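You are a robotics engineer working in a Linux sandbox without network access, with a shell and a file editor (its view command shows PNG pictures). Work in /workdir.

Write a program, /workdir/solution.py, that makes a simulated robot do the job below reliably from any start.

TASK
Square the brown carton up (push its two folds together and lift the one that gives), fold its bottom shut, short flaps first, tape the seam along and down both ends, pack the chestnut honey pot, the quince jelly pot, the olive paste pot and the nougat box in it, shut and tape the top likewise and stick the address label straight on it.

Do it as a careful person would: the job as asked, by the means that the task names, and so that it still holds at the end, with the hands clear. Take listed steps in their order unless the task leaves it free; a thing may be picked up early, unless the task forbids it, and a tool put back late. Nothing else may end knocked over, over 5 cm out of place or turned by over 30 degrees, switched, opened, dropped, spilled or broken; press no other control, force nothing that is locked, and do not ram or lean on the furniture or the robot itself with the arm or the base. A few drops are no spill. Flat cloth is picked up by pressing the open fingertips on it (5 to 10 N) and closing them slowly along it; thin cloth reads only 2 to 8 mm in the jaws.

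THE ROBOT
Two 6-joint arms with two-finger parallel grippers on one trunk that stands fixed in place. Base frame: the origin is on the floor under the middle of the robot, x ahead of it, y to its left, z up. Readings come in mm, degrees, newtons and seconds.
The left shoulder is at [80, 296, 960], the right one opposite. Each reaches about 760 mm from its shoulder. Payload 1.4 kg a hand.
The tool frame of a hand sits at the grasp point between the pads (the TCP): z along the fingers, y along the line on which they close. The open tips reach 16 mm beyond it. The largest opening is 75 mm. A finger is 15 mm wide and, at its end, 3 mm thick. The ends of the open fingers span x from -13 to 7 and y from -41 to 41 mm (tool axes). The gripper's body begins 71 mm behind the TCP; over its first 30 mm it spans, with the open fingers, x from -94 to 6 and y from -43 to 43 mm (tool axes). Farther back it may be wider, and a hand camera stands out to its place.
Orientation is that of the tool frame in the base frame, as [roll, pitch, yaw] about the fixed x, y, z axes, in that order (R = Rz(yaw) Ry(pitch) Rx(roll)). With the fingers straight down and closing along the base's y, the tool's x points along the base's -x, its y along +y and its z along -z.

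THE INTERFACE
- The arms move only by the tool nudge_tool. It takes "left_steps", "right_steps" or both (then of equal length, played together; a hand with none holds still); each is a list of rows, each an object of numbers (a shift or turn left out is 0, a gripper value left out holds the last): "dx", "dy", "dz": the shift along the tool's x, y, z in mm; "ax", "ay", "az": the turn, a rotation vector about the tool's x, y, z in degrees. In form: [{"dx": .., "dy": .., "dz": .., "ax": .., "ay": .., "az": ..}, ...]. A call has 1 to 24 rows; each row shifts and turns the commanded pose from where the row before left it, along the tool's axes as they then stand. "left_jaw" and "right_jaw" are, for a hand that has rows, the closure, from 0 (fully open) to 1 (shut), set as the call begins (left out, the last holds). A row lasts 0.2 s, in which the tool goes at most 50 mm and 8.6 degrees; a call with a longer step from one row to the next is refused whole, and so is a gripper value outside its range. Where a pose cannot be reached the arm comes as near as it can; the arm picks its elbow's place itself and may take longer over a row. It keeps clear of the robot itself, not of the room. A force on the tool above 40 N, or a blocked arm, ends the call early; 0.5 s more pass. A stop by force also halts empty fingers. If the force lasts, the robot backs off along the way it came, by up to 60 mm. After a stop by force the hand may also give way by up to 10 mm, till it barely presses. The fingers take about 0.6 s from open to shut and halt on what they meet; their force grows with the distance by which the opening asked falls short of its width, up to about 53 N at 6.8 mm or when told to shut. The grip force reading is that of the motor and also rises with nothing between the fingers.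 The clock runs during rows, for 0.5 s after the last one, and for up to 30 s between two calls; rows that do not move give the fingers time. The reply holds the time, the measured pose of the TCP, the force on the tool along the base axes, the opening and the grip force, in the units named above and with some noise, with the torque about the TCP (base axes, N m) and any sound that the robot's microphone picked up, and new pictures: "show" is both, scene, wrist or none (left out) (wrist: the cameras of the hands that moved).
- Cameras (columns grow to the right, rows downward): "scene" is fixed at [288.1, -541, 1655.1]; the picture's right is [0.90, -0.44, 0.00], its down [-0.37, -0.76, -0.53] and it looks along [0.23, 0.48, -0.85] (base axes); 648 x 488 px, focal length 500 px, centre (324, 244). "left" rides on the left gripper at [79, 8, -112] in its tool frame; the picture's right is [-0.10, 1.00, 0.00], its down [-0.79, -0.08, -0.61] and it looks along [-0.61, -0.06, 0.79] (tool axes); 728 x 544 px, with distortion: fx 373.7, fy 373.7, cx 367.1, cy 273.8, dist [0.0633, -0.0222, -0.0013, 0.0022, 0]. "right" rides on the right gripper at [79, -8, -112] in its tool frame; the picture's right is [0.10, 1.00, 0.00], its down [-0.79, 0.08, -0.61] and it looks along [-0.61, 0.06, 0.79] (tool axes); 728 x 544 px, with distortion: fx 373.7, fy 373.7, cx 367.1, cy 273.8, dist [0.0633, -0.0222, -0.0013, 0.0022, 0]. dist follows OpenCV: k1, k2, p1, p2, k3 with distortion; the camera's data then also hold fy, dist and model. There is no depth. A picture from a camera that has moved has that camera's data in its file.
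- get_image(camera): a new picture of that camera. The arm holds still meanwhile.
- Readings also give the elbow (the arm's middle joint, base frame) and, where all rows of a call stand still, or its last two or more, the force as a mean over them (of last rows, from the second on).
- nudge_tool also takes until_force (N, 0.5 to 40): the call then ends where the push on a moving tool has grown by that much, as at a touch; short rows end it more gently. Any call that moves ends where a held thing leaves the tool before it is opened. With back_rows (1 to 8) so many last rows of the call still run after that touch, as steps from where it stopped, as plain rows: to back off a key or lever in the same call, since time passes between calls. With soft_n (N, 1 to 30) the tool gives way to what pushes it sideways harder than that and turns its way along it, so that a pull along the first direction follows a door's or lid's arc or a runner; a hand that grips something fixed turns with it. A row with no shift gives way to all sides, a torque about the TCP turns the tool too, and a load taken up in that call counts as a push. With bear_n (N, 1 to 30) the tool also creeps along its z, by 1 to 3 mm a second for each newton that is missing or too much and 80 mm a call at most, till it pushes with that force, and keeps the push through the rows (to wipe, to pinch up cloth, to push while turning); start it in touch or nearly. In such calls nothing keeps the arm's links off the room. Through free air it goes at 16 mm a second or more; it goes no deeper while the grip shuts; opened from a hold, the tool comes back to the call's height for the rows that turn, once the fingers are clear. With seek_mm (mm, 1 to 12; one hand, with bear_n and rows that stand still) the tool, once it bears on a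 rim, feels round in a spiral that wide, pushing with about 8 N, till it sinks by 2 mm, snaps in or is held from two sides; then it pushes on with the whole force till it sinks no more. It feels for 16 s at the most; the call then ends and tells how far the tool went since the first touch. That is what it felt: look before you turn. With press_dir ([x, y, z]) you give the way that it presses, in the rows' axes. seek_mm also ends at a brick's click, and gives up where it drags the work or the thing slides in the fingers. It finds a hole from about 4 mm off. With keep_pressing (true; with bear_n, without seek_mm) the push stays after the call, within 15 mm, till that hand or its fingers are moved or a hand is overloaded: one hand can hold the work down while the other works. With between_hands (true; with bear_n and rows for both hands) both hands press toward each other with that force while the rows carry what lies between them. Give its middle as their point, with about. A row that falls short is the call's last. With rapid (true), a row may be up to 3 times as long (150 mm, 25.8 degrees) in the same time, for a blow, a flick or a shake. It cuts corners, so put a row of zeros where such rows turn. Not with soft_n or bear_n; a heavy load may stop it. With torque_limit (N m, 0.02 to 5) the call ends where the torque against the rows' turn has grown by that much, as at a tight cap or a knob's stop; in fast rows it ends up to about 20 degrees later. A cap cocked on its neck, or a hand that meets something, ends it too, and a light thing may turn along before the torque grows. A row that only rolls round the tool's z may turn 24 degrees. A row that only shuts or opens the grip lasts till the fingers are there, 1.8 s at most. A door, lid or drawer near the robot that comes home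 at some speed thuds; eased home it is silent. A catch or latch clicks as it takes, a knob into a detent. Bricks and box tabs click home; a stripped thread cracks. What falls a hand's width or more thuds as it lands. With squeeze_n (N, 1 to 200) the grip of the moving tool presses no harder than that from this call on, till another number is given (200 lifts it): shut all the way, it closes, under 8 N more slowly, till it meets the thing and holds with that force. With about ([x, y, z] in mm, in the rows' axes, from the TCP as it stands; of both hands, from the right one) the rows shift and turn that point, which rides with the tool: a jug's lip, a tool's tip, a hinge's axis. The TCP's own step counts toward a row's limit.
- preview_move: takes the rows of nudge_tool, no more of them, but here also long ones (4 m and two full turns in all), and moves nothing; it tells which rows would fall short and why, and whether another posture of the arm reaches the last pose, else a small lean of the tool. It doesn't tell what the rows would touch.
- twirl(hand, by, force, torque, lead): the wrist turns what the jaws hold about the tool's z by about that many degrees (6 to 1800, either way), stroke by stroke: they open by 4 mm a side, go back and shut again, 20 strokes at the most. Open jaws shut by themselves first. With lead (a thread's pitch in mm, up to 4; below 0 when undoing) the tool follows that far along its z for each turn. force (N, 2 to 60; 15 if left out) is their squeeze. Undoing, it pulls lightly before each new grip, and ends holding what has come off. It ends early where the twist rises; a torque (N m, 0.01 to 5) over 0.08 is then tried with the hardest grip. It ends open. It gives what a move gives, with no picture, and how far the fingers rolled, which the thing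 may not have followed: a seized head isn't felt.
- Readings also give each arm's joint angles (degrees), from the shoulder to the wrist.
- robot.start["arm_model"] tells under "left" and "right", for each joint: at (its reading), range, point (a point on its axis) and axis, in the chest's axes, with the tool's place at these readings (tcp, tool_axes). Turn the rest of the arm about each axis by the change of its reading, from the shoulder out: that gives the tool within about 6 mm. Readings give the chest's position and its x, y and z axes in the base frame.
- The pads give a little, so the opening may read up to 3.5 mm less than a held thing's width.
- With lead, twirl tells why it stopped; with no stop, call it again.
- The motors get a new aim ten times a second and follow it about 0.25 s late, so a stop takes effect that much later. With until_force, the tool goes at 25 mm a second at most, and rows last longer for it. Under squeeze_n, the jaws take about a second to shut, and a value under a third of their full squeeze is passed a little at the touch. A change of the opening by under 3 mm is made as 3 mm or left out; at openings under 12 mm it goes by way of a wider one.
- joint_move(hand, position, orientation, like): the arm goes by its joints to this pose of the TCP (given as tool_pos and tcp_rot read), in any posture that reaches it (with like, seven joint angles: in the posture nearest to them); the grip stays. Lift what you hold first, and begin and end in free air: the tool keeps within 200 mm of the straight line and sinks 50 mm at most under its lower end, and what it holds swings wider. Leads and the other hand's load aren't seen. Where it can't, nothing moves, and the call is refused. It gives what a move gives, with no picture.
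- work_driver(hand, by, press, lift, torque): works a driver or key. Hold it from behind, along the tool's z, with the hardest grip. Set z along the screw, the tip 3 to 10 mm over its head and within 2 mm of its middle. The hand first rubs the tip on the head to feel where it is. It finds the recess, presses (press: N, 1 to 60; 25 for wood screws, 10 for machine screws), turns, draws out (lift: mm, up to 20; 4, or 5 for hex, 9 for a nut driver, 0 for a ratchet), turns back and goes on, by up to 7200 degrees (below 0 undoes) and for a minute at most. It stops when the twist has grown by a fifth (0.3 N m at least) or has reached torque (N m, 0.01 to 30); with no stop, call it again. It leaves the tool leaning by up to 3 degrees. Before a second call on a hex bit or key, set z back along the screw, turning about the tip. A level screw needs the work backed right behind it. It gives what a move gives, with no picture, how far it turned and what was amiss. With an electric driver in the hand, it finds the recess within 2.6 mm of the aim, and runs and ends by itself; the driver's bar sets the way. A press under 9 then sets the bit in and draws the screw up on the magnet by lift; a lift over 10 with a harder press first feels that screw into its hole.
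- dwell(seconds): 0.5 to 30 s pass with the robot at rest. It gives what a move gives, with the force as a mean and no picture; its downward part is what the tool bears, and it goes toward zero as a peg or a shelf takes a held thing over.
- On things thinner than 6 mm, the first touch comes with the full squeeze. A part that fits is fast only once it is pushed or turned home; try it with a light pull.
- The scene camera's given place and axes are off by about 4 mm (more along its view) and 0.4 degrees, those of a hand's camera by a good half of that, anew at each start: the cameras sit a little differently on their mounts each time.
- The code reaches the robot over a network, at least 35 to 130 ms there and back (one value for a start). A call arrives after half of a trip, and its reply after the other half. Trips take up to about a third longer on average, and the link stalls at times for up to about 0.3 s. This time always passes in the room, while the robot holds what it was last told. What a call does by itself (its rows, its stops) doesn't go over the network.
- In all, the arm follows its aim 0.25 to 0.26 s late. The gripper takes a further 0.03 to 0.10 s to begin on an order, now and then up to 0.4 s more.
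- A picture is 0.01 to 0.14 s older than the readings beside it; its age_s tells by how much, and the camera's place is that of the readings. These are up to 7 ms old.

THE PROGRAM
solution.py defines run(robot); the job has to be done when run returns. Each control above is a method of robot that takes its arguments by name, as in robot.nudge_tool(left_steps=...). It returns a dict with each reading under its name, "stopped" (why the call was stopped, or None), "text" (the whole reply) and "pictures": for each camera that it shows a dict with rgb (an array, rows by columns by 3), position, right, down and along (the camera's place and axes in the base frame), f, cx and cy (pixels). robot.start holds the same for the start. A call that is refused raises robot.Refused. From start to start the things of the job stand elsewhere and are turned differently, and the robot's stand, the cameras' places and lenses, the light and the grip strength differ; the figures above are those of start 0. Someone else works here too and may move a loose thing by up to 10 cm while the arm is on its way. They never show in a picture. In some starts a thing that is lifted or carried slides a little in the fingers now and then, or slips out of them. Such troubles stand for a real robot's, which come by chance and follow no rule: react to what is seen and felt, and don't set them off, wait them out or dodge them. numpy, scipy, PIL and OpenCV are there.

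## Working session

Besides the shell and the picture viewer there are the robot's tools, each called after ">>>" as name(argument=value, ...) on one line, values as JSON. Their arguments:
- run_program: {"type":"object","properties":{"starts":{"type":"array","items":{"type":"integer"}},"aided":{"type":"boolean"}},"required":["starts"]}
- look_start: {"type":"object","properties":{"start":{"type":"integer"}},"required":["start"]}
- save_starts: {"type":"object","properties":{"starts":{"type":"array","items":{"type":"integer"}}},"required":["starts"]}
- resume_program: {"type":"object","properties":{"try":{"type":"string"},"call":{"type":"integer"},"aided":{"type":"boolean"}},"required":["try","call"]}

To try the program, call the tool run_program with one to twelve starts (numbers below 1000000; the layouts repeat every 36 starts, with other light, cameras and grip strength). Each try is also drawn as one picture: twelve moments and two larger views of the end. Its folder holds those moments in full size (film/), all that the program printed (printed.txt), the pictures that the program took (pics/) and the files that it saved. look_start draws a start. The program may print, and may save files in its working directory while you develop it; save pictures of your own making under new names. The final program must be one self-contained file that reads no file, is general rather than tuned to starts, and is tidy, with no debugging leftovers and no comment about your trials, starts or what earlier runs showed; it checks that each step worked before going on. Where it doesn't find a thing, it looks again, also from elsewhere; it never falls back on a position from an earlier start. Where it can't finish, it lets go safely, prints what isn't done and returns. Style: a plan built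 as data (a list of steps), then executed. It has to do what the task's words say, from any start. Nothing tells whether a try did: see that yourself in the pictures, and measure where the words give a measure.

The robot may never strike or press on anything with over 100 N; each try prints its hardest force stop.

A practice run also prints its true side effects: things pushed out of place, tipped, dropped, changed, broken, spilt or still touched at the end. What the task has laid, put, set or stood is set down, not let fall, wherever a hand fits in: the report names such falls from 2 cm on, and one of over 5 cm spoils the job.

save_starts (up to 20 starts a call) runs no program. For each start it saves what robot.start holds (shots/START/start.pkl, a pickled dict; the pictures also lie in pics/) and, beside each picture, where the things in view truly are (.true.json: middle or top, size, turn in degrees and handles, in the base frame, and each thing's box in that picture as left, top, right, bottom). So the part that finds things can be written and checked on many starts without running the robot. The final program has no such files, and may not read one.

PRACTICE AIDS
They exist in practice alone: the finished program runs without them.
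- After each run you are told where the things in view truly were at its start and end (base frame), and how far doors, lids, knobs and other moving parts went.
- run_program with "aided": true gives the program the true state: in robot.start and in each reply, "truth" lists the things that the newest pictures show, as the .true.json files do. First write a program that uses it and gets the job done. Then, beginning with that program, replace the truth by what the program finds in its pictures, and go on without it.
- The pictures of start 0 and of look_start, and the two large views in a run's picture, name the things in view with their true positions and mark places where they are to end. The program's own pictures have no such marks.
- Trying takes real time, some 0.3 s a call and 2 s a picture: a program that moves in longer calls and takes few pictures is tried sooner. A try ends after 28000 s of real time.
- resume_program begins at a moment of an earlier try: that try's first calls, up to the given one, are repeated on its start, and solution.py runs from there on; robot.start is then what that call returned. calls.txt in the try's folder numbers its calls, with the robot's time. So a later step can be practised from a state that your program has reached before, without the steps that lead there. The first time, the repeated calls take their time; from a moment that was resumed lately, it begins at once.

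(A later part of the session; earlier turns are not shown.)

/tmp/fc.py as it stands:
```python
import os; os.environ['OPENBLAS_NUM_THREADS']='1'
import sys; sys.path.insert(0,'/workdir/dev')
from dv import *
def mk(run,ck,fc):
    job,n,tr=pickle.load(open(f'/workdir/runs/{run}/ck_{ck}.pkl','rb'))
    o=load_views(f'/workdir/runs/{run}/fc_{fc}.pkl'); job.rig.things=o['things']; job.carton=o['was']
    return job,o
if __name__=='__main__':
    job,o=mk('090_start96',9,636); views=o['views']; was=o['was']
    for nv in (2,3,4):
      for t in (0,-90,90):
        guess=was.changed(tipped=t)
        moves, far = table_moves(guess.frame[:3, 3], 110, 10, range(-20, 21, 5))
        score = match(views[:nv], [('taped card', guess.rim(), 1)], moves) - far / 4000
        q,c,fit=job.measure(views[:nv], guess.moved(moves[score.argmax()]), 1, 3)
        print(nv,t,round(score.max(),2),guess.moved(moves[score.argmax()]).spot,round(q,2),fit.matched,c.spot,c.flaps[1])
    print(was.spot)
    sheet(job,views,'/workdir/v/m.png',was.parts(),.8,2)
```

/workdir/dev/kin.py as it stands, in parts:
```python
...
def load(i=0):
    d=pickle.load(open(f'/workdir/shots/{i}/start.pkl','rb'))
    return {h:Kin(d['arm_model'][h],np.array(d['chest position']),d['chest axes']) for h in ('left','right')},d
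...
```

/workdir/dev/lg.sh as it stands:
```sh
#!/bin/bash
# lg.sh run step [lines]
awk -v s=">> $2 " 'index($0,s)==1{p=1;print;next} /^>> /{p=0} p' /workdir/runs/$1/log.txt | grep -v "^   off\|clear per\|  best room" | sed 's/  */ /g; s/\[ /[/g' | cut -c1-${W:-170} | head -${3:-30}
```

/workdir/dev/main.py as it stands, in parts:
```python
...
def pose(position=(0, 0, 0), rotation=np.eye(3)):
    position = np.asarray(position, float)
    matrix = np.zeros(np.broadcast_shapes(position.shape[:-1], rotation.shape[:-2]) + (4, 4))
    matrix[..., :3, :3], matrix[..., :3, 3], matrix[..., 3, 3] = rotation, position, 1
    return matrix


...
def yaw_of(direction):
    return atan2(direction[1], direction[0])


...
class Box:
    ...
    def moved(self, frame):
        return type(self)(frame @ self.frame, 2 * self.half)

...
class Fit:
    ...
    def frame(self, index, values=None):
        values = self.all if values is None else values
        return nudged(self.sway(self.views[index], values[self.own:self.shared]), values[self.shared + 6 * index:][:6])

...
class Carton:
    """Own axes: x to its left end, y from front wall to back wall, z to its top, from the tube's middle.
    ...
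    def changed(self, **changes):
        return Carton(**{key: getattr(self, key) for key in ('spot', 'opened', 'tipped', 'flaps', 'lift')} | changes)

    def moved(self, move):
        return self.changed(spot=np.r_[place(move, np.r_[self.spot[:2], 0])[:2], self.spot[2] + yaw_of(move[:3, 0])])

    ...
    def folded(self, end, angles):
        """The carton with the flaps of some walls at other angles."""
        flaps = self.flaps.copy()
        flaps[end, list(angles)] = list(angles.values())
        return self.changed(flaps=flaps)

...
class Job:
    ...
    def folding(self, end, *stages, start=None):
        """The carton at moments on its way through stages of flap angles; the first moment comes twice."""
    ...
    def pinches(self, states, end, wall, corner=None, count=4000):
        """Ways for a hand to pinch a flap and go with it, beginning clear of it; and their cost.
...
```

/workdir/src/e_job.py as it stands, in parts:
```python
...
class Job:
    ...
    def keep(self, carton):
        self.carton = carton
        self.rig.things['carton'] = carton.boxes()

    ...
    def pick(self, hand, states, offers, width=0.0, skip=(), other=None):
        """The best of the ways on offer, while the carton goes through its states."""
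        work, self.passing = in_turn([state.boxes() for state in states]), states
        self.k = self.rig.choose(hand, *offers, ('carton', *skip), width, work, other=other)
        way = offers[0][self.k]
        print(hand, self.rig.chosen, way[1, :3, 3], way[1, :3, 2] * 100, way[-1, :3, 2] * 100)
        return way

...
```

```bash
cd /workdir; cat src/f_square.py
```

```text
    # ---- squaring up

    def low_ways(self, carton, heading, tilts, swings, points, width, count=2500):
        """Ways for the rear finger's end through points in the flat carton's axes; and their cost.

        The hand points down and along a heading. Off the table the finger reaches a little past the points,
        and high above it the hand may come to point otherwise.
        """
        random, points = self.rig.random, np.array(points, float)
        share = np.maximum(points[:, 2] - 65, 0) / 85
        tilt = random.uniform(*tilts[::2], (count, 1)) + share * random.uniform(0, 30, (count, 1))
        swing = random.uniform(*swings, (count, 1)) + share * random.uniform(-25, 25, (count, 1))
        flip = random.choice([-1, 1], (count, 1, 1))
        rotation = axes(spin(2, swing) @ heading * sin(tilt)[..., None] - cos(tilt)[..., None] * Z, y=flip * heading)
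        finger = vec(-1, 0, 15) - (3 + width / 2) * flip * Y - np.outer(np.clip(points[:, 2] / 2 - 6, 0, 8), Z)
        ways = by_tip(place(flat_pose(*carton.spot), points), rotation, finger)
        return ways, np.abs(tilt[:, 0] - tilts[1]) + 20 * np.abs(swing).max(1) / np.abs(swings).max()

    def hook_way(self, carton, skip, other=None):
        """How one left finger gets under the edge of the upper layer's long flap and bends it up."""
        bending = [(-48.5 - FLAP * cos(angle), 2 + FLAP * sin(angle)) for angle in (0, 8, 20, 34, 48, 60)]
        points = [(x, -122, z) for x, z in [(-160, 40), (-141, 8), (-136, 0), *bending, (-142, 52)]]
        ways, cost = self.low_ways(carton, carton.ahead, (25, 38, 45), (-20, 20), points, HOOKING[LEFT])
        return ways[self.rig.choose(LEFT, ways[:, [0, 1, -2]], cost, ['carton', *skip], HOOKING[LEFT], [], other=other, apart=14)]

    def pin_way(self, carton, skip=()):
        """How the left fingertips get under that flap onto the lower layer."""
        points = [(x, -80, z) for x, z in [(-152, 35), (-142, 12), (-114, 10), (-113, 1)]]
        ways, cost = self.low_ways(carton, carton.ahead, (25, 35, 42), (-25, 25), points, 0)
        sweep = block((-111, 130), (-270, 180), (75, 190), flat_pose(*carton.spot))
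        return ways[self.rig.choose(LEFT, ways[:, :-1], cost, ['carton', 'other', *skip], 0, [sweep])]

    def push_way(self, carton, pin, skip=()):
        """How one right finger gets under the right fold, takes it up and over, and lets it come back."""
        def arc(angle, off=0):
            radius = WIDTH - min(angle, 90) / 12
            return -LENGTH / 2 - 1 - radius * cos(angle) - 5 * sin(angle) - off, radius * sin(angle)
        there = [(-295, 40), (-281, 8), (-275, 0), *map(arc, (0, 6, 16, 30, 45, 60, 75, 90, 108))]
        points = [(-92, y, z) for y, z in there + [arc(85), arc(65, 15), arc(60, 60)]]
        ways, cost = self.low_ways(carton, carton.left, (25, 45, 55), (-50, 35), points, HOOKING[RIGHT])
        return ways[self.rig.choose(RIGHT, ways[:, [0, 1, 7, 11, -1]], cost, ['carton', *skip], HOOKING[RIGHT], [],
                                    other=self.rig[LEFT].reach(pin[-1])[0], apart=18)]

    def lead_finger(self, hand, way, pushes):
        """Leads the tip of the lower finger along a way, with a push at each frame but the first. Tells what it missed."""
        rig, missed = self.rig, []
        rig.travel(hand, way[0], jaws={hand: HOOKING[hand]}, margin=15)
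        rig.guide(hand, TIP - np.sign(way[0, 2, 1]) * (HOOKING[hand] / 2 + TIP_HALF[1]) * Y)
        for share in (0.2, 0.6):
            rig.glide({hand: partway(*way[:2], share)})
        for target, push in zip(way[1:], pushes):
            missed.append(rig.glide({hand: target}, {hand: push})[hand][:3])
            HOOK(self, 'finger', hand, missed[-1])
        return np.array(missed)

    def slides(self):
        """The flat carton at moments on ways to where it has room to be squared up, the best way first."""
        carton, random, count = self.carton, self.rig.random, 3000
        middle, frame = carton.frame[:3, 3] * (1, 1, 0), flat_pose(*carton.spot)
        wish = vec(max(460, self.front + 135), -140, 0)
        shifts = wish - middle + random.normal(0, (25, 55, 0), (count, 3))
        turns = wrap(random.normal(-15, 9, count) - carton.spot[2])
        shifts[0], turns[0] = 0, 0
        shares, lead = np.linspace(0, 1, 7), random.choice([0.3, 1, 3], (count, 1))
        moves = pose(middle + shifts[:, None] * np.minimum(shares * np.maximum(lead, 1), 1)[..., None],
                     spin(2, turns[:, None] * np.minimum(shares / np.minimum(lead, 1), 1))) @ pose(-middle)

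        def corners(x, y, some):
            return block(x, y, (0, 0), frame).corners()[::2] @ np.swapaxes(some[..., :3, :3], -1, -2) + some[..., None, :3, 3]
        tight = self.room_around(corners((-131, 131), (-274, 114), moves), (12, 0, 12, 12))
        ends = corners((-131, 131), (-300, 150), moves[:, -1])
        pin, push, wrist = (moves[:, -1] @ frame @ (x, y, 0, 1) for x, y in ((-135, -80), (-92, -285), (-220, -122)))
        cost = (0.15 * norm(middle + shifts - wish) + 25 * (turns != 0)
                + 10 * (tight - tight[:, :1]).max(1) + self.room_around(ends, (0, 0, 15, 15))
                + 2 * np.maximum([self.front - pin[:, 0], 265 - push[:, 0], 215 - wrist[:, 0],
                                  norm(wrist[:, :2] - shoulder_axis(LEFT)[:2]) - 535], 0).sum(0))
        self.cost = np.sort(cost)[0]
        return [[carton.moved(move) for move in moves[k]] for k in np.argsort(cost)[np.arange(15) ** 2]]

    def plan_squaring(self):
        def tried(path):
            self.hook_way(path[-1], ['other', *GOODS])
            self.push_way(path[-1], self.pin_way(path[-1], GOODS), GOODS)
            self.upending(squared(path[-1]), ['other', *GOODS])
            self.passing = []
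            return path
        return first_possible(tried, self.slides())

    def slide(self, path):
        """Both hands' fingertips draw the flat carton over the table."""
        rig, ways, other, count = self.rig, {}, None, 2000
        for hand, span in ((LEFT, (-45, 90)), (RIGHT, (-255, -160))):
            rotation, lean = self.leaning(count)
            spots = rig.random.uniform((-40, span[0], 11), (40, span[1], 11), (count, 3))
            way = np.stack([touching(place(flat_pose(*state.spot), spots), Z, rotation) for state in path[:1] + path], 1)
            way[:, 0] = shifted(way[:, 0], 45 * Z)
            ways[hand] = self.pick(hand, path[:1] + path, (way, lean), 0, ['other'] * (other is None), other)
            other = rig[hand].reach(ways[hand])[0]
        for hand, way in ways.items():
            rig.travel(hand, way[0], jaws={hand: 0}, margin=15)
            rig.guide(hand, TIP)
        for k, force in [(1, 0), *((k, 7) for k in range(1, len(path) + 1)), (-1, 0)]:
            rig.glide({hand: way[k] for hand, way in ways.items()}, dict.fromkeys(HANDS, -force * Z), step=8)
        rig.glide({hand: shifted(way[-1], 50 * Z) for hand, way in ways.items()}, step=12)
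        self.keep(path[-1])

    def find_flat_carton(self, hand):
        """Looks at the flat carton anew. Tells how far it lay from where it was thought to be."""
        rig, was = self.rig, self.carton
        views = [rig.picture('scene')]
        for sight in (-Z, vec(.5, 0, -1), vec(0, .5 * SIDE[hand], -1)):
            views += filter(None, [rig.look(hand, place(was.frame, (-60 * SIDE[hand], 0, -40)), sight, 320)])
            for guess in (was.spot, spot_flat_carton(views)):
                if guess is not None:
                    if cos(guess[2] - was.spot[2]) < 0:
                        guess = half_turned(guess)
                    self.fit = Fit(flat_shape, guess, (15, 15, 5), views, 24, {'card': self.screens('carton', 'leaflet')})
                    if self.fit.quality > 0.6 and self.fit.matched > 40:
                        self.keep(was.changed(spot=self.fit.values, opened=FLAT))
                        return norm(self.carton.rim() - was.rim()).max()
        raise Trouble('the flat carton is not to be seen')

    def lay_out(self):
        """Takes the goods out of the way and draws the flat carton to where both hands can work on it."""
        for _ in range(4):
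            path = self.plan_squaring()
            stays = norm(path[-1].spot - path[0].spot) < 1
            print('slide', path[0].spot, path[-1].spot, round(self.cost))
            self.make_room([state.rim() for state in path]
                           + [block((-200, 131), (-300, 140), (0, 0), flat_pose(*path[-1].spot)).corners()])
            if self.find_flat_carton(LEFT) < 15:
                if stays:
                    return
                error = flat_pose(*self.carton.spot) @ inverse(flat_pose(*path[0].spot))
                self.rig.park(RIGHT)
                self.slide([state.moved(error) for state in path])
                if self.find_flat_carton(LEFT) < 20:
                    return

    def bare_lower_layer(self):
        """The left hand bends a flap of the upper layer up, while the right one keeps the carton from sliding."""
        rig, carton, count = self.rig, self.carton, 2000
        rig.park(RIGHT)
        rotation, lean = self.leaning(count)
        spots = place(flat_pose(*carton.spot), rig.random.uniform((0, -170, 11), (80, -90, 11), (count, 3)))
        holds = np.stack([touching(spots + height * Z, Z, rotation) for height in (45, 0, 0, 0)], 1)
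        hooking = rig.joints(LEFT, self.hook_way(carton, ['other'])[[0, 0, 2, -2]])
        hold = holds[rig.choose(RIGHT, holds, lean, ['carton'], 0, [], 30, other=hooking, apart=0)][:2]
        print('hold', rig.chosen)
        way = self.hook_way(carton, [], rig.joints(RIGHT, hold[[0, 1, 1]]))
        print('hook', rig.chosen, way[1, :3, 2] * 100)
        rig.travel(LEFT, way[0], jaws={LEFT: HOOKING[LEFT]}, margin=15)
        rig.travel(RIGHT, hold[0], jaws={RIGHT: 0}, margin=15)
        self.press(RIGHT, hold, 10)
        pushes = [ahead * carton.ahead + up * Z for ahead, up in (
            (0, 0), (0, -1), (4, 0), (5, 4), (4, 3), (3, 2), (3, 1.5), (3, 1), (0, 0))]
        for _ in range(2):
            if (self.lead_finger(LEFT, way, pushes)[3:5] @ carton.ahead).mean() > -11:
                break
        self.keep(carton.folded(BOTTOM, {BACK: RAISED}))
        self.lift_off(RIGHT)
        rig.back_off(LEFT, 30)
        self.find_flat_carton(RIGHT)

    def square_up(self):
        """The left hand holds the lower layer fast while the right one pushes the folds together and lifts its own."""
        rig = self.rig
        if self.carton.opened > 35:
            return
        if self.find_flat_carton(LEFT) > 15 or self.troubled:
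            self.lay_out()
        if self.carton.flaps[BOTTOM, BACK] > RAISED / 2:
            self.bare_lower_layer()
        rig.park(RIGHT)
        pin, way = first_possible(lambda _: (pin := self.pin_way(self.carton), self.push_way(self.carton, pin)), range(4))
        rig.travel(LEFT, pin[0], jaws={LEFT: 0}, margin=10, hold=3)
        self.press(LEFT, pin[1:], 12)
        HOOK(self, 'pinned')
        left, self.passing = self.carton.left, [self.carton.changed(opened=angle) for angle in range(10, 70, 7)]
        self.lead_finger(RIGHT, way, [ahead * left + up * Z for ahead, up in (
            (0, -0.1), (0, -1), (6, 0), (8, 3), (8, 2), (8, 2), (8, 1), (6, 0), (4, 0), (4, 0), (4, 0))])
        HOOK(self, 'raised')
        self.keep(squared(self.carton))
        rig.robot.dwell(seconds=4)
        rig.glide({RIGHT: way[-3:]}, step=10)
        for target in pin[::-1]:
            rig.glide({LEFT: target})
        rig.park(LEFT)
        self.find_carton([RIGHT], 14, (3, 3, 8, 3), others=self.passing[:4:3])
        if self.carton.opened < 35:
            self.keep(self.carton.folded(BOTTOM, {BACK: RAISED * (self.carton.opened > 8)}))
            raise Trouble('the carton has stayed flat')

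    def upending(self, carton, skip=()):
        """How the right hand stands the tube on its top flaps by the raised flap, and bends that straight again.

        Also tells how the tube then stands.
        """
        def tried(angle):
            goal = Carton((0, 0, yaw_of(-FAR) + angle), carton.opened + 14, 90, carton.flaps)
            goal = goal.moved(pose(np.r_[self.bench - goal.frame[:2, 3], 0]))
            states = [carton, carton, carton.changed(lift=60), goal.changed(lift=40),
                      *self.folding(BOTTOM, {BACK: 12}, {BACK: -8}, start=goal)[1:]]
            return self.pick(RIGHT, states, self.pinches(states, BOTTOM, BACK), 16, skip), states[-1]
        return first_possible(tried, (6, 15, -5))

    def stand_on_head(self):
        rig, carton = self.rig, self.carton
        if carton.tipped:
            return
        way, standing = self.upending(carton)
        self.pinch(RIGHT, way)
        rig.move({RIGHT: way[2]}, step=10)
        rig[RIGHT].carry('carton', carton.balls(way[1]))
        rig.travel(RIGHT, way[3], step=22, twist=6, margin=15)
        rig.move({RIGHT: way[4]}, step=6)
        rig[RIGHT].carry()
        self.keep(standing)
        rig.move({RIGHT: way[5:]}, step=7, twist=3.5)
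        self.let_go(RIGHT, 30)
        self.find_carton([RIGHT], shear=8, flaps=(3, 3, 8, 3))

    def push_past_square(self, angle, share):
        """The right hand holds its end of the standing tube; the left one pushes the opposite fold on toward it.

        The end walls turn by a share of the angle's change, the long walls by the rest.
        """
        rig, carton, (left, right, _, near) = self.rig, self.carton, self.sides()

        def at(opened, middle):
            sheared = carton.changed(opened=opened).folded(BOTTOM, {right: 0})
            return sheared.placed(middle, left, spin(2, share * (opened - 90)) @ SEAM)
        moves, far = table_moves(np.r_[self.bench, 0], 110, 10)
        tight = self.room_around(at(angle, self.bench).rim() + moves[:, None, :3, 3], (25, 25, 30, 25))
        middle = self.bench + moves[np.argmin(far + 5 * tight), :2, 3]
        stages = np.linspace(np.r_[carton.opened, carton.frame[:2, 3]], np.r_[angle, middle], 6)[1:]
        states = [carton] * 2 + [at(stage[0], stage[1:]) for stage in stages] + [at(88, self.bench)]
        holding = self.pick(RIGHT, states, self.pinches(states, BOTTOM, right), 16, ['other'])
        pushing = self.pick(LEFT, states, self.clasps(states, near, (-85, 0, 25)), other=rig.joints(RIGHT, holding))
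        self.pinch(RIGHT, holding)
        rig.travel(LEFT, pushing[0], jaws={LEFT: 0}, margin=15)
        rig.move({LEFT: pushing[1:-1], RIGHT: holding[1:-1]}, step=7, twist=3.5, hold=20)
        HOOK(self, 'past')
        rig.move({LEFT: pushing[-1], RIGHT: holding[-1]}, step=7, twist=3.5)
        self.keep(states[-1])
        self.let_go(RIGHT, 30)
        self.find_carton([RIGHT], shear=8, flaps=4)
        rig.park(LEFT)

    def set_square(self):
        for angle in (138, 150, 155):
            if self.carton.opened < 78:
                self.bring_to(self.bench, 130)
                first_possible(lambda how: self.push_past_square(*how),
                               [(angle - less, share) for less in (0, 15) for share in (0.4, 0.6, 0.2)])
        if abs(self.carton.opened - 90) > 16:
            raise Trouble('the tube does not stay square')
```

```bash
cd /workdir; W=190 dev/lg.sh 100_start213 3 70; W=190 dev/lg.sh 100_start213 4 20
```

```text
>> 3 square the carton up 241s
hold [36.8 32.5 0. ]
hook [17.6 12.1 33. ] [36.2 -31.1 -87.9]
 l tip [-139.6 -120.4 9.4] miss [-0.5 -0.4 0.1] F [-4.6 4.5 1.9]
 l tip [-133.8 -122.6 1.6] miss [-1.3 1.8 -0.1] F [-5.8 4.3 4.6]
 l tip [-127.4 -118.9 6.1] miss [-1.2 -1.9 -2.7] F [-8.7 3.1 1.6]
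 l tip [-124.8 -119.3 21.2] miss [-2.8 -1.6 -7. ] F [-6.2 0.8 -3. ]
 l tip [-124. -118.3 24.8] miss [4. -3.5 -0.7] F [-13.2 5.2 -0.8]
 l tip [-122.7 -118.4 31.9] miss [11.6 -3.3 9.7] F [-11.6 4.9 -1.7]
 l tip [-118. -118.6 46. ] miss [19.9 -3.2 10.6] F [-15.7 6. -1.4]
 l tip [-113.3 -119.3 54.1] miss [29. -2.5 12.6] F [-10. -3.2 2. ]
 #168 left hand out of reach, approached as far as the arm can: row 1 (row 1: the arm would meet the other arm; short by 5.0 mm and 1.0 degrees)
 l tip [-137.7 -129.9 53.2] miss [0.3 8.1 -6.8] F [1. -0.4 -1.1]
 [pinned] #184 bB-5 fB-0 lB0 rB-0 C[489,-162,722] y-115 t0 !quince jelly[427,225,753] y98 t0 lw2 bT0 fT1 lT-1 rT0
 l p[324.5 -173.2 728.1] lag[-21.3 19.9 -33.2] [3.6 8.1 -0.8] F[-9.8 4.2 28.9] w0.0 q[69 60 83 7 107 -49]
 r p[255.4 -389.7 1008.9] lag[0.9 -2.4 0.7] [-0.8 -0.3 0.3] F[2.3 -0.7 1.7] w0.0 q[-25 -15 110 72 89 0]
 r tip [-90.9 -280.5 8.8] miss [-1.4 0.1 1.1] F [-1.7 0.2 2.2]
 r tip [-93.9 -276. 4.2] miss [1.6 1.6 -2.3] F [1.5 -6. 12.5]
 r tip [-93.6 -266.1 5.3] miss [1.3 -4.3 -3.4] F [4.1 -13.4 3.9]
 r tip [-93. -263.6 16.4] miss [-0. -4.6 0.4] F [2. -12. -3.3]
 r tip [-94.2 -257.7 39.1] miss [-0.4 -1.9 0.5] F [4.2 -13.2 -0.2]
 r tip [-98.6 -222.6 88.7] miss [4. -21.9 -14. ] F [0.3 -3.9 -3.4]
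 r tip [-94.4 -195.6 117.3] miss [-0.3 -24. -10.8] F [-0.1 -1.2 -4.3]
 r tip [-95.2 -166.8 133.5] miss [0.5 -20.5 -3.2] F [0.6 -1.9 -4.3]
 r tip [-94.7 -133.8 141.8] miss [0.1 -16.3 2.8] F [0.4 -2.5 -2.9]
 r tip [-93.8 -95.1 146.1] miss [-0.9 -15.4 2.5] F [-3.7 -3.4 -1. ]
 r tip [-96.9 -44.3 142.8] miss [2.3 -18.8 -1.7] F [-2.2 -3.4 0.9]
 [raised] #199 bB-6 fB-1 lB-1 rB7 C[494,-162,722] y-115 t0 lw114 bT0 fT1 lT-1 rT0
 l p[328.9 -172.8 729.8] lag[-25.6 19.6 -35. ] [3.6 9.4 -1. ] F[-5.9 3.9 26.9] w0.0 q[69 60 83 6 108 -49]
 r p[378.7 -140.7 894. ] lag[4.2 3.5 1.7] [1.3 -0.8 -0.3] F[-3.4 -2.1 0.9] w70.4 q[5 25 110 41 47 40]
 found (0.74, 0.0) (0.95, 0.0) (0.97, 0.0) (0.38, 0.0) (0.61, 0.0)
 #210 v2 fit [488.2 -164.9 -25.4] o60 B[0 0 -27 2] T[0 1 1 0] q0.97/74
 [end] #211 bB-6 fB-0 lB-1 rB1 C[494,-162,722] y-115 t0 lw59 bT0 fT1 lT-1 rT0
== 3 call 211 t357.4
>> 4 stand it on its head 365s
right [10.2 9.1 32.6] [394.1 -118.1 890.7] [90.8 19.6 -36.9] [44. -37.6 -81.6]
 grasp [-0.8 -0.1 -1.1 -0.2 0.7 -0.1] 1.0
RETRY the flap is not in the fingers
 found (0.97, 0.0) (0.0, 90) (0.27, 90) (0.0, 90) (0.27, 90) (0.97, 0)
 #228 v3 fit [492.1 -162.8 -26.3] o59 B[1 -1 -6 2] T[0 -1 1 0] q0.97/143
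 WHY right reach 6 of 4000 per pt [493 446 594 2729 3136 2729 702 2831 3153]
 gaps [-3.9 0.3 9.2 9.3 9.3 9.2 9.2 9.2 9.2] z [98. -17.5 -9.6] [27.6 -13.6 -95.2] [(-4, 'trunk', 0, 'pt', 0, 'ball', 25), (9, 'work', 6, 'pt', 1, 'ball', 39), (22, 'work', 5, 'pt', 3, 'ball
 WHY right reach 29 of 4000 per pt [530 457 613 2504 2795 2557 1497 2617 2833]
 gaps [-0.1 5.6 9.2 9.2 9.2 9.2 9.2 9.2 9.2] z [97.1 -21.9 -9.7] [26.3 -6. -96.3] [(0, 'trunk', 0, 'pt', 0, 'ball', 25), (9, 'work', 6, 'pt', 1, 'ball', 39), (20, 'work', 5, 'pt', 4, 'ball',
 WHY right reach 12 of 4000 per pt [500 436 613 2695 3223 2667 362 2801 3234]
 gaps [5. 5. 5.5 5.5 5.5 5.5 5.5 5.5 5.5] z [69.6 -71.2 -9.5] [-3.3 35.4 -93.5] [(5, 'trunk', 0, 'pt', 1, 'ball', 27), (5, 'work', 6, 'pt', 1, 'ball', 43), (37, 'work', 7, 'pt', 6, 'ball', 4
RETRY the right hand has no room at [337. -115. 873.]
 found (0.96, 0.0) (0.0, 90) (0.0, 90) (0.0, 90) (0.96, 0) (0.96, 0)
 #238 v3 fit [493.1 -162.3 -26.2] o58 B[0 -1 -5 2] T[0 0 1 0] q0.96/144
 WHY right reach 7 of 4000 per pt [457 407 569 2640 3138 2648 651 2790 3146]
 gaps [-1.8 2. 9.2 9.2 9.2 9.2 9.2 9.2 9.2] z [97.7 -19.3 -9.1] [26.5 -12. -95.7] [(-2, 'trunk', 0, 'pt', 0, 'ball', 25), (9, 'work', 6, 'pt', 6, 'ball', 39), (20, 'work', 5, 'pt', 3, 'ball'
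 WHY right reach 25 of 4000 per pt [447 411 564 2493 2771 2553 1508 2610 2786]
 gaps [-2.4 2.6 9.2 9.2 9.2 9.2 9.2 9.2 9.2] z [96.9 -22.9 -9.2] [25.5 -5.2 -96.6] [(-2, 'trunk', 0, 'pt', 0, 'ball', 25), (9, 'work', 6, 'pt', 1, 'ball', 39), (23, 'work', 5, 'pt', 3, 'ball
 WHY right reach 6 of 4000 per pt [458 462 615 2690 3238 2684 393 2816 3250]
```

```bash
cd /workdir; sed -n 156,170p runs/100_start213/calls.txt | cut -c1-200; ls runs/100_start213/film; for r in 117 137 158 169 196; do echo $r; W=100 dev/lg.sh 100_start$r 3 13 | grep -v "^>>" | sed -n '1,2p;8,10p;12p'; done
```

```text
156 266.9 s nudge_tool
157 267.7 s nudge_tool
158 268.9 s nudge_tool
159 270.1 s nudge_tool
160 271.4 s nudge_tool
161 272.6 s nudge_tool
162 273.8 s nudge_tool
163 275.0 s nudge_tool
164 276.3 s nudge_tool
165 277.7 s nudge_tool
166 279.1 s nudge_tool
167 280.8 s nudge_tool
168 281.6 s nudge_tool
169 282.5 s joint_move
170 283.3 s joint_move
00_0s.png
01_33s.png
02_57s.png
03_95s.png
04_134s.png
05_173s.png
06_212s.png
07_252s.png
08_325s.png
09_383s.png
10_404s.png
11_441s.png
117
hold [16. 25.4 24.7]
hook [16.2 10.7 24.7] [62.3 -2.5 -78.2]
 l tip [-108.4 -117. 42.9] miss [-1.8 -4.7 -0.4] F [-3.4 -9.2 -4.4]
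 l tip [-97.5 -119.1 53.8] miss [0.3 -2.6 3.7] F [-5. -0. -4.3]
 l tip [-83.9 -120.5 65.6] miss [0.5 -1.2 2. ] F [-5.3 1.6 -2. ]
 [pinned] #165 bB-22 fB-0 lB0 rB0 C[444,-34,722] y-84 t0 !chestnut hon[425,337,753] y-83 t0 lw2 !oli
137
hold [21.1 29.7 1.1]
hook [17.8 16.6 8.1] [54.4 -31.1 -78. ]
 l tip [-119. -117.6 36. ] miss [8.9 -3.9 6.7] F [-13.5 7.6 -0.1]
 l tip [-110.4 -120. 46.1] miss [13.3 -1.5 11.5] F [-15.1 8.7 -0.1]
 l tip [-100.5 -120.7 55.4] miss [17.2 -0.8 12.3] F [-16.3 9.7 0.7]
 [pinned] #149 bB-4 fB-0 lB0 rB0 C[520,-162,722] y-112 t0 !chestnut hon[438,358,753] y-21 t0 lw2 bT0
158
hold [18. 31.7 3.1]
hook [13.9 14.6 11.3] [55.1 -9.8 -82.9]
 l tip [-115.1 -115.2 38.2] miss [4.5 -6.1 4.1] F [-5.7 1.4 -5.8]
 l tip [-107.2 -115.5 52.4] miss [9.6 -5.9 4.7] F [-11.3 10. -0.4]
 l tip [-86.5 -124.3 67.8] miss [2.7 3. -0.6] F [-8.2 8.6 0.8]
 [pinned] #131 bB-21 fB-0 lB0 rB0 C[458,-60,722] y-97 t0 lw2 !olive paste [427,254,753] y91 t0 bT-1 
169
hold [32.3 27.7 7.9]
hook [22.3 15.4 17.9] [57.7 -21.1 -78.9]
 l tip [-118.3 -118.1 34.6] miss [8. -4. 7.8] F [-10. 1.7 -4. ]
 l tip [-108.5 -118.8 50.2] miss [11.1 -3.3 7.1] F [-11.8 10.7 1.3]
 l tip [-82.9 -124.5 63.1] miss [-0.6 2.3 4.4] F [-5.1 4.8 -3.2]
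 [pinned] #151 bB-26 fB-0 lB0 rB0 lw2 bT0 fT0 rT0
196
hold [18.9 31.4 0.7]
hook [18.3 10.1 17.5] [63.1 -9.3 -77. ]
 l tip [-116.7 -119.5 37.2] miss [6.7 -1.5 5.7] F [-8.2 -0.1 -3. ]
 l tip [-103.1 -120.1 54.2] miss [6. -1. 3.6] F [-9.3 7.2 0.4]
 l tip [-87.1 -119.8 65. ] miss [3.8 -1.2 2.8] F [-8.6 8. -1.3]
 [pinned] #157 bB-24 fB-0 lB0 rB-0 C[486,-71,722] y-97 t0 !chestnut hon[433,360,753] y153 t0 lw2 bT0
```

```bash
cd /workdir; sed -n 1,165p src/c_rig.py
```

```text
# ---------------------------------------------------------------- the robot

ARM_SPREAD = vec(.7, .7, .7, 2, 2, 2.5, 8, 5, 4, .3, .3, 2.5, 2, 3.5, .25, .25, .25)
SCENE_SPREAD = vec(3, 3, 4, .3, .3, .3)
MAY_TOUCH = np.repeat([24, 24, 14, 8, 3, 3, 0, 0, 0, 0], 2)


class Arm:
    """What is known of one arm. Its errors: joint zeros, shift and tilt of its base, shift and turn of its camera."""

    def __init__(self, hand, start):
        self.hand, self.taken_at, self.aim_known = hand, None, False
        self.carry()
        self.note(start)
        self.aim = self.read
        self.given_mount = inverse(self.read) @ camera_frame(start['pictures'][hand])
        self.calibrate(np.zeros(len(ARM_SPREAD)))

    def carry(self, name=None, load=np.zeros((0, 4))):
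        """Notes what rides with the tool, and balls that cover it in the tool's axes."""
        self.carried, self.load = name, load

    def unpack(self, errors):
        shoulder = shoulder_axis(self.hand)
        base = pose(shoulder + errors[6:9], turn([errors[9], errors[10] - 0.85, 0])) @ pose(-shoulder)
        return errors[:6], base, nudged(self.given_mount, errors[11:])

    def calibrate(self, errors):
        self.errors = errors
        self.offset, self.base, self.mount = self.unpack(errors)

    def note(self, reply):
        rotation = Rotation.from_euler('xyz', reply[self.hand + '_tcp_rot'], degrees=True).as_matrix()
        self.read = pose(reply[self.hand + '_tool_pos'], rotation)
        self.width, self.force = reply[self.hand + '_width'], np.array(reply[self.hand + '_wrist_force'])

    def angles(self, read):
        """True joint angles at a tool frame as the robot reads it."""
        q = solve(self.hand, read)[0] + self.offset
        return q + sag(q)

    def reading(self, q):
        return forward(self.hand, q - sag(q - sag(q)) - self.offset)

    def forward(self, q):
        return self.base @ forward(self.hand, q)

    def camera(self, q_read, errors):
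        offset, base, mount = self.unpack(errors)
        return base @ forward(self.hand, q_read + offset + sag(q_read + offset)) @ mount

    @property
    def q(self):
        return self.angles(self.read)

    @property
    def q_goal(self):
        return self.angles(self.aim)

    @property
    def tool(self):
        return self.forward(self.q)

    @property
    def goal(self):
        return self.forward(self.q_goal)

    @property
    def lag(self):
        return self.goal[:3, 3] - self.tool[:3, 3]

    def balls(self, q=None, width=None):
        riding = [body_balls(self.hand), self.load, finger_balls(self.width if width is None else width)]
        middles, radii = arm_balls(self.hand, self.q if q is None else q, np.vstack(riding))
        return place(self.base, middles), radii

    def reach(self, frames):
        """True joint angles for tool frames, and the room that the joints have left."""
        q, room = solve(self.hand, inverse(self.base) @ frames)
        return q, np.minimum(room, np.minimum(q - self.offset - LIMITS[:, 0], LIMITS[:, 1] - q + self.offset).min(-1))


def row_between(a, b):
    step = inverse(a) @ b
    numbers = np.r_[step[:3, 3], turn_of(step[:3, :3])]
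    return {key: round(float(n), 4) for key, n in zip(('dx', 'dy', 'dz', 'ax', 'ay', 'az'), numbers)}


class Rig:
    """Moves the arms, takes pictures and keeps the blocks that stand for the things around."""

    def __init__(self, robot):
        self.robot, self.random = robot, np.random.default_rng(0)
        self.arms = {hand: Arm(hand, robot.start) for hand in HANDS}
        self.casts = {name: colour_cast(picture['rgb']) for name, picture in robot.start['pictures'].items()}
        self.scene_error = np.zeros(6)
        self.things, self.heard, self.leeway = {}, [], 0.0

    def __getitem__(self, hand):
        return self.arms[hand]

    # ---- seeing

    def picture(self, camera):
        view = View(camera, self.robot.get_image(camera=camera)['pictures'][camera], self.casts[camera])
        if camera in HANDS:
            arm = self[camera]
            view.q = solve(camera, view.read @ inverse(arm.given_mount))[0]
            view.hidden |= view.outline(own_hand_parts(arm.width), arm.mount, grow=8)
        view.frame = self.camera_pose(view)
        for hand in HANDS:
            if hand != camera:
                view.hide_balls(*self[hand].balls())
        view.hidden |= view.outline([box.corners() for box in TRUNK[:1]], grow=2) * (view.frame[0, 3] < 400)
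        return view

    def camera_pose(self, view, errors=None):
        """A camera's true frame, given the errors of the left arm, the right arm and the scene camera."""
        errors = np.r_[self[LEFT].errors, self[RIGHT].errors, self.scene_error] if errors is None else errors
        if view.q is None:
            return nudged(view.read, errors[-6:])
        return self[view.camera].camera(view.q, errors[:-6].reshape(2, -1)[HANDS.index(view.camera)])

    # ---- keeping clear

    @contextmanager
    def keeping_free(self, room):
        """For a while, ways keep out of this room too."""
        self.things['free'] = room
        try:
            yield
        finally:
            del self.things['free']

    def clearance(self, hand, q, skip=(), width=None, work=None, other=None, apart=8.0):
        """Least distance from an arm at q (..., 6) to the things, the table, the trunk and the other arm.

        work: blocks that the fingertips may touch; then they may touch the table too.
        """
        middles, radii = self[hand].balls(q, width)
        gap = middles[..., 2] - TABLE
        if work is not None:
            for box in work:
                gap = np.minimum(gap, box.distance(middles))
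            gap[..., -len(MAY_TOUCH):] += MAY_TOUCH
        for name, boxes in [('trunk', TRUNK), *self.things.items()]:
            if name not in (*skip, self[LEFT].carried, self[RIGHT].carried):
                for box in boxes:
                    gap = np.minimum(gap, box.distance(middles))
        if 'other' not in skip:
            theirs, their_radii = self[LEFT if hand == RIGHT else RIGHT].balls(other)
            square = ((middles ** 2).sum(-1)[..., None] + (theirs ** 2).sum(-1)[..., None, :]
                      - 2 * middles @ np.swapaxes(theirs, -1, -2))
            gap = np.minimum(gap, (np.sqrt(np.maximum(square, 0)) - their_radii).min(-1) - apart)
        for which in HANDS:
            base = norm(middles - shoulder_axis(which) + 20 * Z) - 73
            gap[..., UPPER.stop:] = np.minimum(gap, base)[..., UPPER.stop:]
        load = slice(-len(MAY_TOUCH) - len(self[hand].load), -len(MAY_TOUCH))
        for part, links in ((RIDING, UPPER), (load, LOWER)):
            own = norm(middles[..., part, None, :] - middles[..., None, links, :]) - radii[links]
            gap[..., part] = np.minimum(gap[..., part], own.min(-1))
        return (gap - radii).min(-1)
```

```bash
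cd /workdir; sed -n 215,425p src/c_rig.py; grep -n "GIVE\|STICK\|^LIMITS" src/a_geom.py
```

```text
        for attempt in range(tries):
            side = attempt % 2
            branch = trees[side][self.random.integers(len(trees[side])) if attempt > 7 else 0]
            tool = arm.forward(branch[-1])
            back = self.random.uniform(20, 130) * unit(Z * self.random.uniform(0, 2) - tool[:3, 2]
                                                       + self.random.normal(0, 0.6, 3) * (attempt > 1))
            point, room = arm.reach(shifted(tool, back))
            if room < 2 or attempt % 6 > 3:
                point = branch[-1] + self.random.uniform(0, 0.5) * (HOME - branch[-1]) + self.random.normal(0, 9, 6)
                point = np.clip(point, LIMITS[:, 0] + 8, LIMITS[:, 1] - 8)
            if clear(branch[-1], point):
                trees[side].append(branch + [point])
                for far in sorted(trees[1 - side], key=lambda b: norm(b[-1] - point))[:3]:
                    if clear(point, far[-1]):
                        halves = (trees[0][-1], far) if side == 0 else (far, trees[1][-1])
                        return shortcut(halves[0] + halves[1][::-1])
        return None

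    # ---- moving

    def synchronise(self, hand):
        """Where the commanded pose is only guessed at, makes it known by asking for the pose where the hand is."""
        arm = self[hand]
        if not arm.aim_known:
            angles = Rotation.from_matrix(arm.read[:3, :3]).as_euler('xyz', degrees=True)
            with suppress(self.robot.Refused):
                reply = self.robot.joint_move(hand=hand, position=arm.read[:3, 3].tolist(), orientation=angles.tolist(),
                                              like=np.insert(solve(hand, arm.read)[0], 2, 0).tolist())
                arm.aim, arm.aim_known = arm.read, True
                arm.note(reply)

    def play(self, rows, jaws=(), hold=0, **options):
        """Runs the arms through true joint angles, a row each."""
        for hand, width in dict(jaws).items():
            options[hand + '_jaw'], self[hand].taken_at = float(np.clip(1 - width / 75, 0, 1)), None
        self.send({hand: [self[hand].reading(q) for q in line] for hand, line in rows.items()}, hold, options)

    def send(self, aims, hold, options, patience=8):
        """Commands tool frames. It goes on after a row that fell a little short, and after a loose thing left the fingers."""
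        if any(aims.values()):
            aims = self.side_by_side(aims, {hand: self[hand].aim for hand in aims}, 48, 8.5)
        aims = {hand: [self[hand].aim, *frames] for hand, frames in aims.items()}
        aims = {hand: frames + frames[-1:] * hold for hand, frames in aims.items()}
        count = len(next(iter(aims.values()))) - 1
        for first in range(0, count, 24):
            steps = {hand + '_steps': [row_between(a, b) for a, b in zip(frames[first:first + 24], frames[first + 1:])]
                     for hand, frames in aims.items()}
            reply = self.reply = self.robot.nudge_tool(**steps, **options)
            self.heard += re.findall(r'\w+', ' '.join(re.findall(r'heard:(.*)', reply['text'])))
            for arm in self.arms.values():
                arm.note(reply)
            for hand, frames in aims.items():
                self[hand].aim = frames[min(first + 24, count)]
            if reply['stopped'] or 'out of reach' in reply['text']:
                aims = {hand: aims.get(hand, [self[hand].aim] * (count + 1)) for hand in HANDS}
                slid = re.search(r'row (?P<row>\d+) \((?P<hand>\w+) hand.*left the tool', reply['stopped'] or '')
                short = re.search(r'(?P<hand>\w+) hand out of reach.*\(row (?P<row>\d+):.*short by (?P<by>\d+)', reply['text'])
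                cause = slid if reply['stopped'] else short
                done = first + int(cause['row']) if cause else 0
                for hand, arm in self.arms.items():
                    arm.aim, arm.aim_known = aims[hand][done] if cause and not slid else arm.read, False
                    self.synchronise(hand)
                if not (cause and patience) or (self[slid['hand']].taken_at is not None if slid else int(short['by']) > 12):
                    raise Stopped(reply['stopped'] or 'an arm has fallen short')
                if not slid:
                    aims[short['hand']][done] = self[short['hand']].aim
                return self.send({hand: frames[done:] for hand, frames in aims.items()}, 0, options, patience - 1)

    def side_by_side(self, ways, starts, step, twist, least=1):
        """For each hand as many tool frames, a row apart, on straight lines through the frames of its way."""
        ways = {hand: [starts[hand]] + list(np.reshape(way, (-1, 4, 4))) for hand, way in ways.items()}
        frames = {hand: [] for hand in ways}
        for k in range(1, len(next(iter(ways.values())))):
            count = max(least * (k == 1), *(len(between(way[k - 1], way[k], step, twist)) for way in ways.values()))
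            for hand, way in ways.items():
                change = change_between(way[k - 1], way[k])
                frames[hand] += [nudged(way[k - 1], change * n / count) for n in range(1, count + 1)]
        return {hand: np.array(line) for hand, line in frames.items()}

    def joints(self, hand, frames):
        q, room = self[hand].reach(frames)
        if room.min() < 0:
            raise Trouble(f'the {hand} hand does not reach {frames[room.argmin()][:3, 3].round()}')
        return q

    def move(self, ways, step=20.0, twist=6.0, **options):
        """Moves hands in straight lines through tool frames, side by side; each hand has as many."""
        frames = self.side_by_side(ways, {hand: self[hand].goal for hand in ways}, step, twist)
        self.play({hand: self.joints(hand, line) for hand, line in frames.items()}, **options)

    def shift(self, hand, by, **options):
        self.move({hand: shifted(self[hand].goal, by)}, **options)

    def back_off(self, hand, distance):
        """Draws a hand back along its fingers, as far as it reaches."""
        frames = self[hand].goal @ pose(np.outer(np.linspace(0, -distance, 12), Z))
        self.move({hand: frames[np.cumprod(self[hand].reach(frames[1:])[1] > 0).sum()]})

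    def grip(self, hand, width, hold=3, **options):
        self.play({hand: []}, jaws={hand: width}, hold=hold, **options)

    def travel(self, hand, target, step=36.0, twist=8.0, margin=22.0, skip=(), **options):
        """Takes a hand to a tool frame or to joint angles, around what is in the way; slowly where it passes close."""
        arm = self[hand]
        self.synchronise(hand)
        goal, room = (target, 0) if np.ndim(target) == 1 else arm.reach(target)
        if room < 0:
            raise Trouble(f'the {hand} hand does not reach {target[:3, 3].round()}')
        points = self.route(hand, goal, margin, skip) or self.route(hand, goal, margin / 3, skip, 800)
        if points is None:
            raise Trouble(f'no clear way for the {hand} hand')
        rows = []
        for a, b in zip([arm.q_goal] + points, points):
            line = self.joint_line(hand, a, b, step / 3, twist / 3)
            rows += list(line[(self.clearance(hand, line, skip) < 22) | (np.arange(len(line))[::-1] % 3 == 0)])
        self.play({hand: rows}, **options)
        self.synchronise(hand)

    def settle(self, targets, within=1.5, rounds=2):
        """Takes out what is left between where the hands are and where they should be."""
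        for _ in range(rounds):
            errors = {hand: change_between(self[hand].tool, target) for hand, target in targets.items()}
            if all(norm(e[:3]) < within and norm(e[3:]) < within / 2 for e in errors.values()):
                break
            limit = vec(8, 8, 8, 2.5, 2.5, 2.5)
            self.move({hand: nudged(self[hand].goal, np.clip(0.8 * e, -limit, limit)) for hand, e in errors.items()})

    def guide(self, hand, point):
        """Begins to lead a point of the tool closely, from where it is now; see glide."""
        arm = self[hand]
        arm.point, arm.led, arm.bias, arm.slack, arm.push = point, arm.tool, arm.q_goal - arm.q, np.zeros(6), np.zeros(3)

    def glide(self, ways, forces=(), step=5.0, twist=3.0, **options):
        """Leads guided hands through tool frames, while they come to push with forces.

        The soft joints are led ahead by what the force and their friction take; what is still missed
        is learnt for the next stretch. Tells by how much each hand is off in the end.
        """
        forces = {hand: np.asarray(dict(forces).get(hand, 0 * Z), float) for hand in ways}
        rows, missed = {}, {}
        for hand, frames in self.side_by_side(ways, {hand: self[hand].led for hand in ways}, step, twist, 3).items():
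            arm, line = self[hand], self.joints(hand, np.concatenate([[self[hand].led], frames]))
            rows[hand] = []
            for share, before, q in zip(np.linspace(0, 1, len(line))[1:], line, line[1:]):
                arm.slack = np.clip(arm.slack + 2 * (q - before), -STICK, STICK)
                push = arm.push + (forces[hand] - arm.push) * share
                rows[hand].append(q + arm.bias + arm.slack + GIVE * (push @ rates(hand, q, arm.point)[:3]))
            arm.led, arm.push = frames[-1], forces[hand]
        self.play(rows, **options)
        for hand, force in forces.items():
            arm, weights = self[hand], vec(1, 1, 1, 3, 3, 3)
            missed[hand] = change_between(arm.tool @ pose(arm.point), arm.led @ pose(arm.point))
            free = missed[hand] - np.r_[force * (force @ missed[hand][:3]) / max(force @ force, 1e-6), 0, 0, 0]
            slopes = rates(hand, arm.q, arm.point) * weights[:, None]
            change = np.linalg.solve(slopes.T @ slopes + 0.5 * np.eye(6), slopes.T @ (free * weights))
            arm.bias = arm.bias + 0.7 * np.clip(change, -2.5, 2.5)
        return missed

    def feel(self, hand, frame, push, farthest=28.0, step=3.5):
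        """Leads a guided hand on from a frame the way of a push, till it no longer follows. Tells how far it has got."""
        way, went = unit(push), []
        for depth in np.arange(0, farthest, step):
            went.append(depth - self.glide({hand: shifted(frame, depth * way)}, {hand: push})[hand][:3] @ way)
            if len(went) > 2 and went[-1] - went[-3] < step and depth - went[-1] > 3:
                break
        print('   feel', np.array(went), self[hand].force @ way)
        return went[-1]

    def look(self, hand, target, direction=-Z, distance=350.0, roll=None, pixel=(367, 150), margin=30.0, firm=1.0):
        """A picture of the target from a clear place, as near as can be to the given line of sight."""
        arm, count = self[hand], 2500
        sight = unit(unit(direction) + self.random.normal(0, 1, (count, 3)) * self.random.uniform(0, 0.5, (count, 1)))
        far = distance * self.random.uniform(0.8, 1.3, count)
        own_sight = arm.mount[:3, :3] @ vec((pixel[0] - 367) / 374, (pixel[1] - 274) / 374, 1)
        rotation = axes(sight, self.random.normal(0, 1, (count, 3))) @ axes(own_sight, X).T
        q, room = arm.reach(pose(target - sight * far[:, None] - rotation @ arm.mount[:3, 3], rotation))
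        cost = firm * np.degrees(np.arccos(np.clip(sight @ unit(direction), -1, 1))) + 40 * np.abs(np.log(far / distance))
        cost += 0.04 * np.abs(q - arm.q).sum(1) if roll is None else 0.3 * np.abs(q[:, 5] - roll)
        order = [k for k in np.argsort(cost) if room[k] > 6 and 25 < q[k, 4] < 155][:150]
        free = [k for k, gap in zip(order, self.clearance(hand, q[order])) if gap > margin] if order else []
        for k in free[:4]:
            if self.route(hand, q[k], tries=60) is not None:
                self.travel(hand, q[k], hold=2)
                return self.picture(hand)
        return None

    def tour(self, hand, target, count):
        """Pictures of the target from postures that differ as much as can be."""
        arm, views = self[hand], []
        q = self.random.uniform([-60, -30, 20, -70, 35, -110], [100, 90, 165, 80, 145, 110], (120000, 6))
        camera = arm.forward(q) @ arm.mount
        seen = np.einsum('nij,ni->nj', camera[:, :3, :3], target - camera[:, :3, 3])
        across, down = (seen[:, :2] / np.maximum(seen[:, 2:], 1)).T
        steep = camera[:, 2, 3] - target[2] > 0.6 * norm(seen)
        q = q[steep & (seen[:, 2] > 220) & (norm(seen) < 520) & (np.abs(across) < 0.3) & (np.abs(down + 0.27) < 0.15)]
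        q = q[self.clearance(hand, q) > 28]
        picked = list(q[:1])
        while 0 < len(picked) < min(count, len(q)):
            picked.append(q[norm((q[:, None] - picked) * vec(1, 1.3, 1.3, 1, .8, .5)).min(1).argmax()])
        while picked:
            goal = picked.pop(int(norm(picked - arm.q).argmin()))
            if self.route(hand, goal, tries=60) is not None:
                self.travel(hand, goal, hold=2)
                views.append(self.picture(hand))
        return views

    def park(self, hand, **options):
        self.travel(hand, HOME, **options)


HOME = vec(-25, -15, 110, 72, 90, 0)
215:LIMITS = np.array([[-148, 173], [-88, 118], [2, 175], [-88, 88], [2, 178], [-118, 118]], float)
219:GIVE, STICK = 3.28 / vec(150, 150, 150, 18, 10, 10), vec(0.1, 0.25, 0.2, 1.1, 0.6, 0.55)
```

```bash
cd /workdir; cat > /tmp/t11.py <<'E'
exec(open('/tmp/fc.py').read().split("if __name__")[0])
import io,contextlib
for run in ('100_start213','100_start117','100_start158','095_start114'):
    job,n,tr=pickle.load(open(f'/workdir/runs/{run}/ck_3.pkl','rb'))
    carton=job.carton.folded(BOTTOM,{BACK:-3}); job.keep(carton); print(run,carton.spot)
    for cn,corner in (('-',None),('L',carton.left),('R',-carton.left)):
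        o=[]
        for angle in (-35,-20,-5,6,15,30,45):
            goal = Carton((0, 0, yaw_of(-FAR) + angle), carton.opened + 14, 90, carton.flaps)
            goal = goal.moved(pose(np.r_[job.bench - goal.frame[:2, 3], 0]))
            states = [carton, carton, carton.changed(lift=60), goal.changed(lift=40), *job.folding(BOTTOM, {BACK: 12}, {BACK: -8}, start=goal)[1:]]
            try:
                with contextlib.redirect_stdout(io.StringIO()): job.pick(RIGHT, states, job.pinches(states, BOTTOM, BACK,corner), 16)
                o.append(f'{angle}:{job.rig.chosen.round().astype(int)}')
            except NoRoom: o.append(f'{angle}:x')
        print(cn,*o)
E
python /tmp/t11.py; W=200 dev/lg.sh 100_start137 10 12; W=200 dev/lg.sh 100_start137 15 30
```

```text
100_start213 [ 488.2 -164.9  -25.4]
- -35:x -20:x -5:x 6:x 15:x 30:x 45:x
L -35:x -20:x -5:x 6:x 15:x 30:x 45:x
R -35:x -20:x -5:x 6:x 15:x 30:x 45:x
100_start117 [451.3 -23.9   6.8]
- -35:x -20:x -5:x 6:x 15:x 30:x 45:x
L -35:x -20:x -5:x 6:x 15:x 30:x 45:x
R -35:x -20:x -5:x 6:x 15:x 30:x 45:x
100_start158 [459.1 -54.8  -6.1]
- -35:x -20:x -5:x 6:x 15:x 30:x 45:x
L -35:x -20:x -5:x 6:x 15:x 30:x 45:x
R -35:x -20:x -5:x 6:x 15:x 30:x 45:x
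095_start114 [480.1 -58.6 -13.1]
- -35:x -20:x -5:x 6:x 15:x 30:x 45:x
L -35:x -20:x -5:x 6:x 15:x 30:x 45:x
R -35:x -20:x -5:x 6:x 15:x 30:x 45:x
>> 10 turn it upright 1004s
right [13. 14. 42.5] [436.4 -275.3 852.6] [52.5 82.2 -22.1] [-0.3 44.1 -89.8]
left [26.8 21.6 11.2] [297.5 -58.4 856.3] [67.5 -55.5 -48.6] [4.5 -96.4 -26.3]
 STOP#452 stopped in row 13 (right hand): the force on the tool passed its limit at 45 N (the readings are from after th
RETRY stopped in row 13 (right hand): the force on the tool passed its limit at 45 N (the readings are from after the stop); the commanded pose is now the measured one
 found (0.89, 90) (0.63, 0) (0.63, 0) (0.63, 0) (0.89, 90) (0.89, 90) (0.89, 90)
 #466 v3 fit [396.7 -86.2 -178.3] o89 B[90 90 90 90] T[1 -1 -1 0] q0.89/142
right [8.3 21.1 64.9] [331.4 -213.5 859.2] [62.1 36.4 -69.4] [-0.5 40.1 -91.6]
left [16.5 16.9 8.5] [326.6 41.5 858.3] [47.1 -61.6 -63.1] [-16. -84.3 -51.3]
 found (0.9, 0) (0.13, 90)
 #488 v2 fit [335.1 -69.5 -154.7] o90 B[90 90 90 90] T[1 0 -1 0] q0.90/75
right [20.1 18.5 32. ] [352. -200.6 814.2] [46.8 78.8 -39.9] [-18.9 49.1 -85.1]
>> 15 pack the nougat box 1335s
nougat box [22.8 6.1 26.7] -0.0 0 1
gone 26
nougat box [29.6 6. 27.1] -0.0 0 1
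gone 1
 grasp [0.1 -0.2 0.2 -0.2 -0. -0.4] 39.0
 STOP#610 stopped in row 6 (left hand): the held thing left the tool; the commanded pose is now the measured one
RETRY stopped in row 6 (left hand): the held thing left the tool; the commanded pose is now the measured one
 found (0.98, -90)
 #622 v3 fit [380.1 -60.9 -148.2] o89 B[90 90 90 90] T[1 -22 0 -22] q0.98/181
nougat box [29.2 6.2 26.6] -0.0 0 1
gone 1
 grasp [-0.2 -0.9 0.3 -0.4 -0.1 -0.3] 39.0
 STOP#640 stopped in row 6 (left hand): the held thing left the tool; the commanded pose is now the measured one
RETRY stopped in row 6 (left hand): the held thing left the tool; the commanded pose is now the measured one
 found (0.96, -90)
 #652 v3 fit [380.4 -61.7 -148.3] o89 B[90 90 90 90] T[1 -22 0 -22] q0.96/177
nougat box [29.4 6.1 26.8] -1.0 0 1
gone 1
 grasp [-0.6 -0.9 -0.2 -0.2 -0. 0. ] 39.3
off [-3. 3.4 -1.5 0.9 1. -0.2] [3.1 -2.5 9.5]
 [end] #679 bB90 lB90 rB90 C[315,-102,772] y122 t90 lw89 !nougat box[330,-8,762] y-52 t0 bT0 fT1 lT-22 rT-22
== 15 call 679 t1234.9
```

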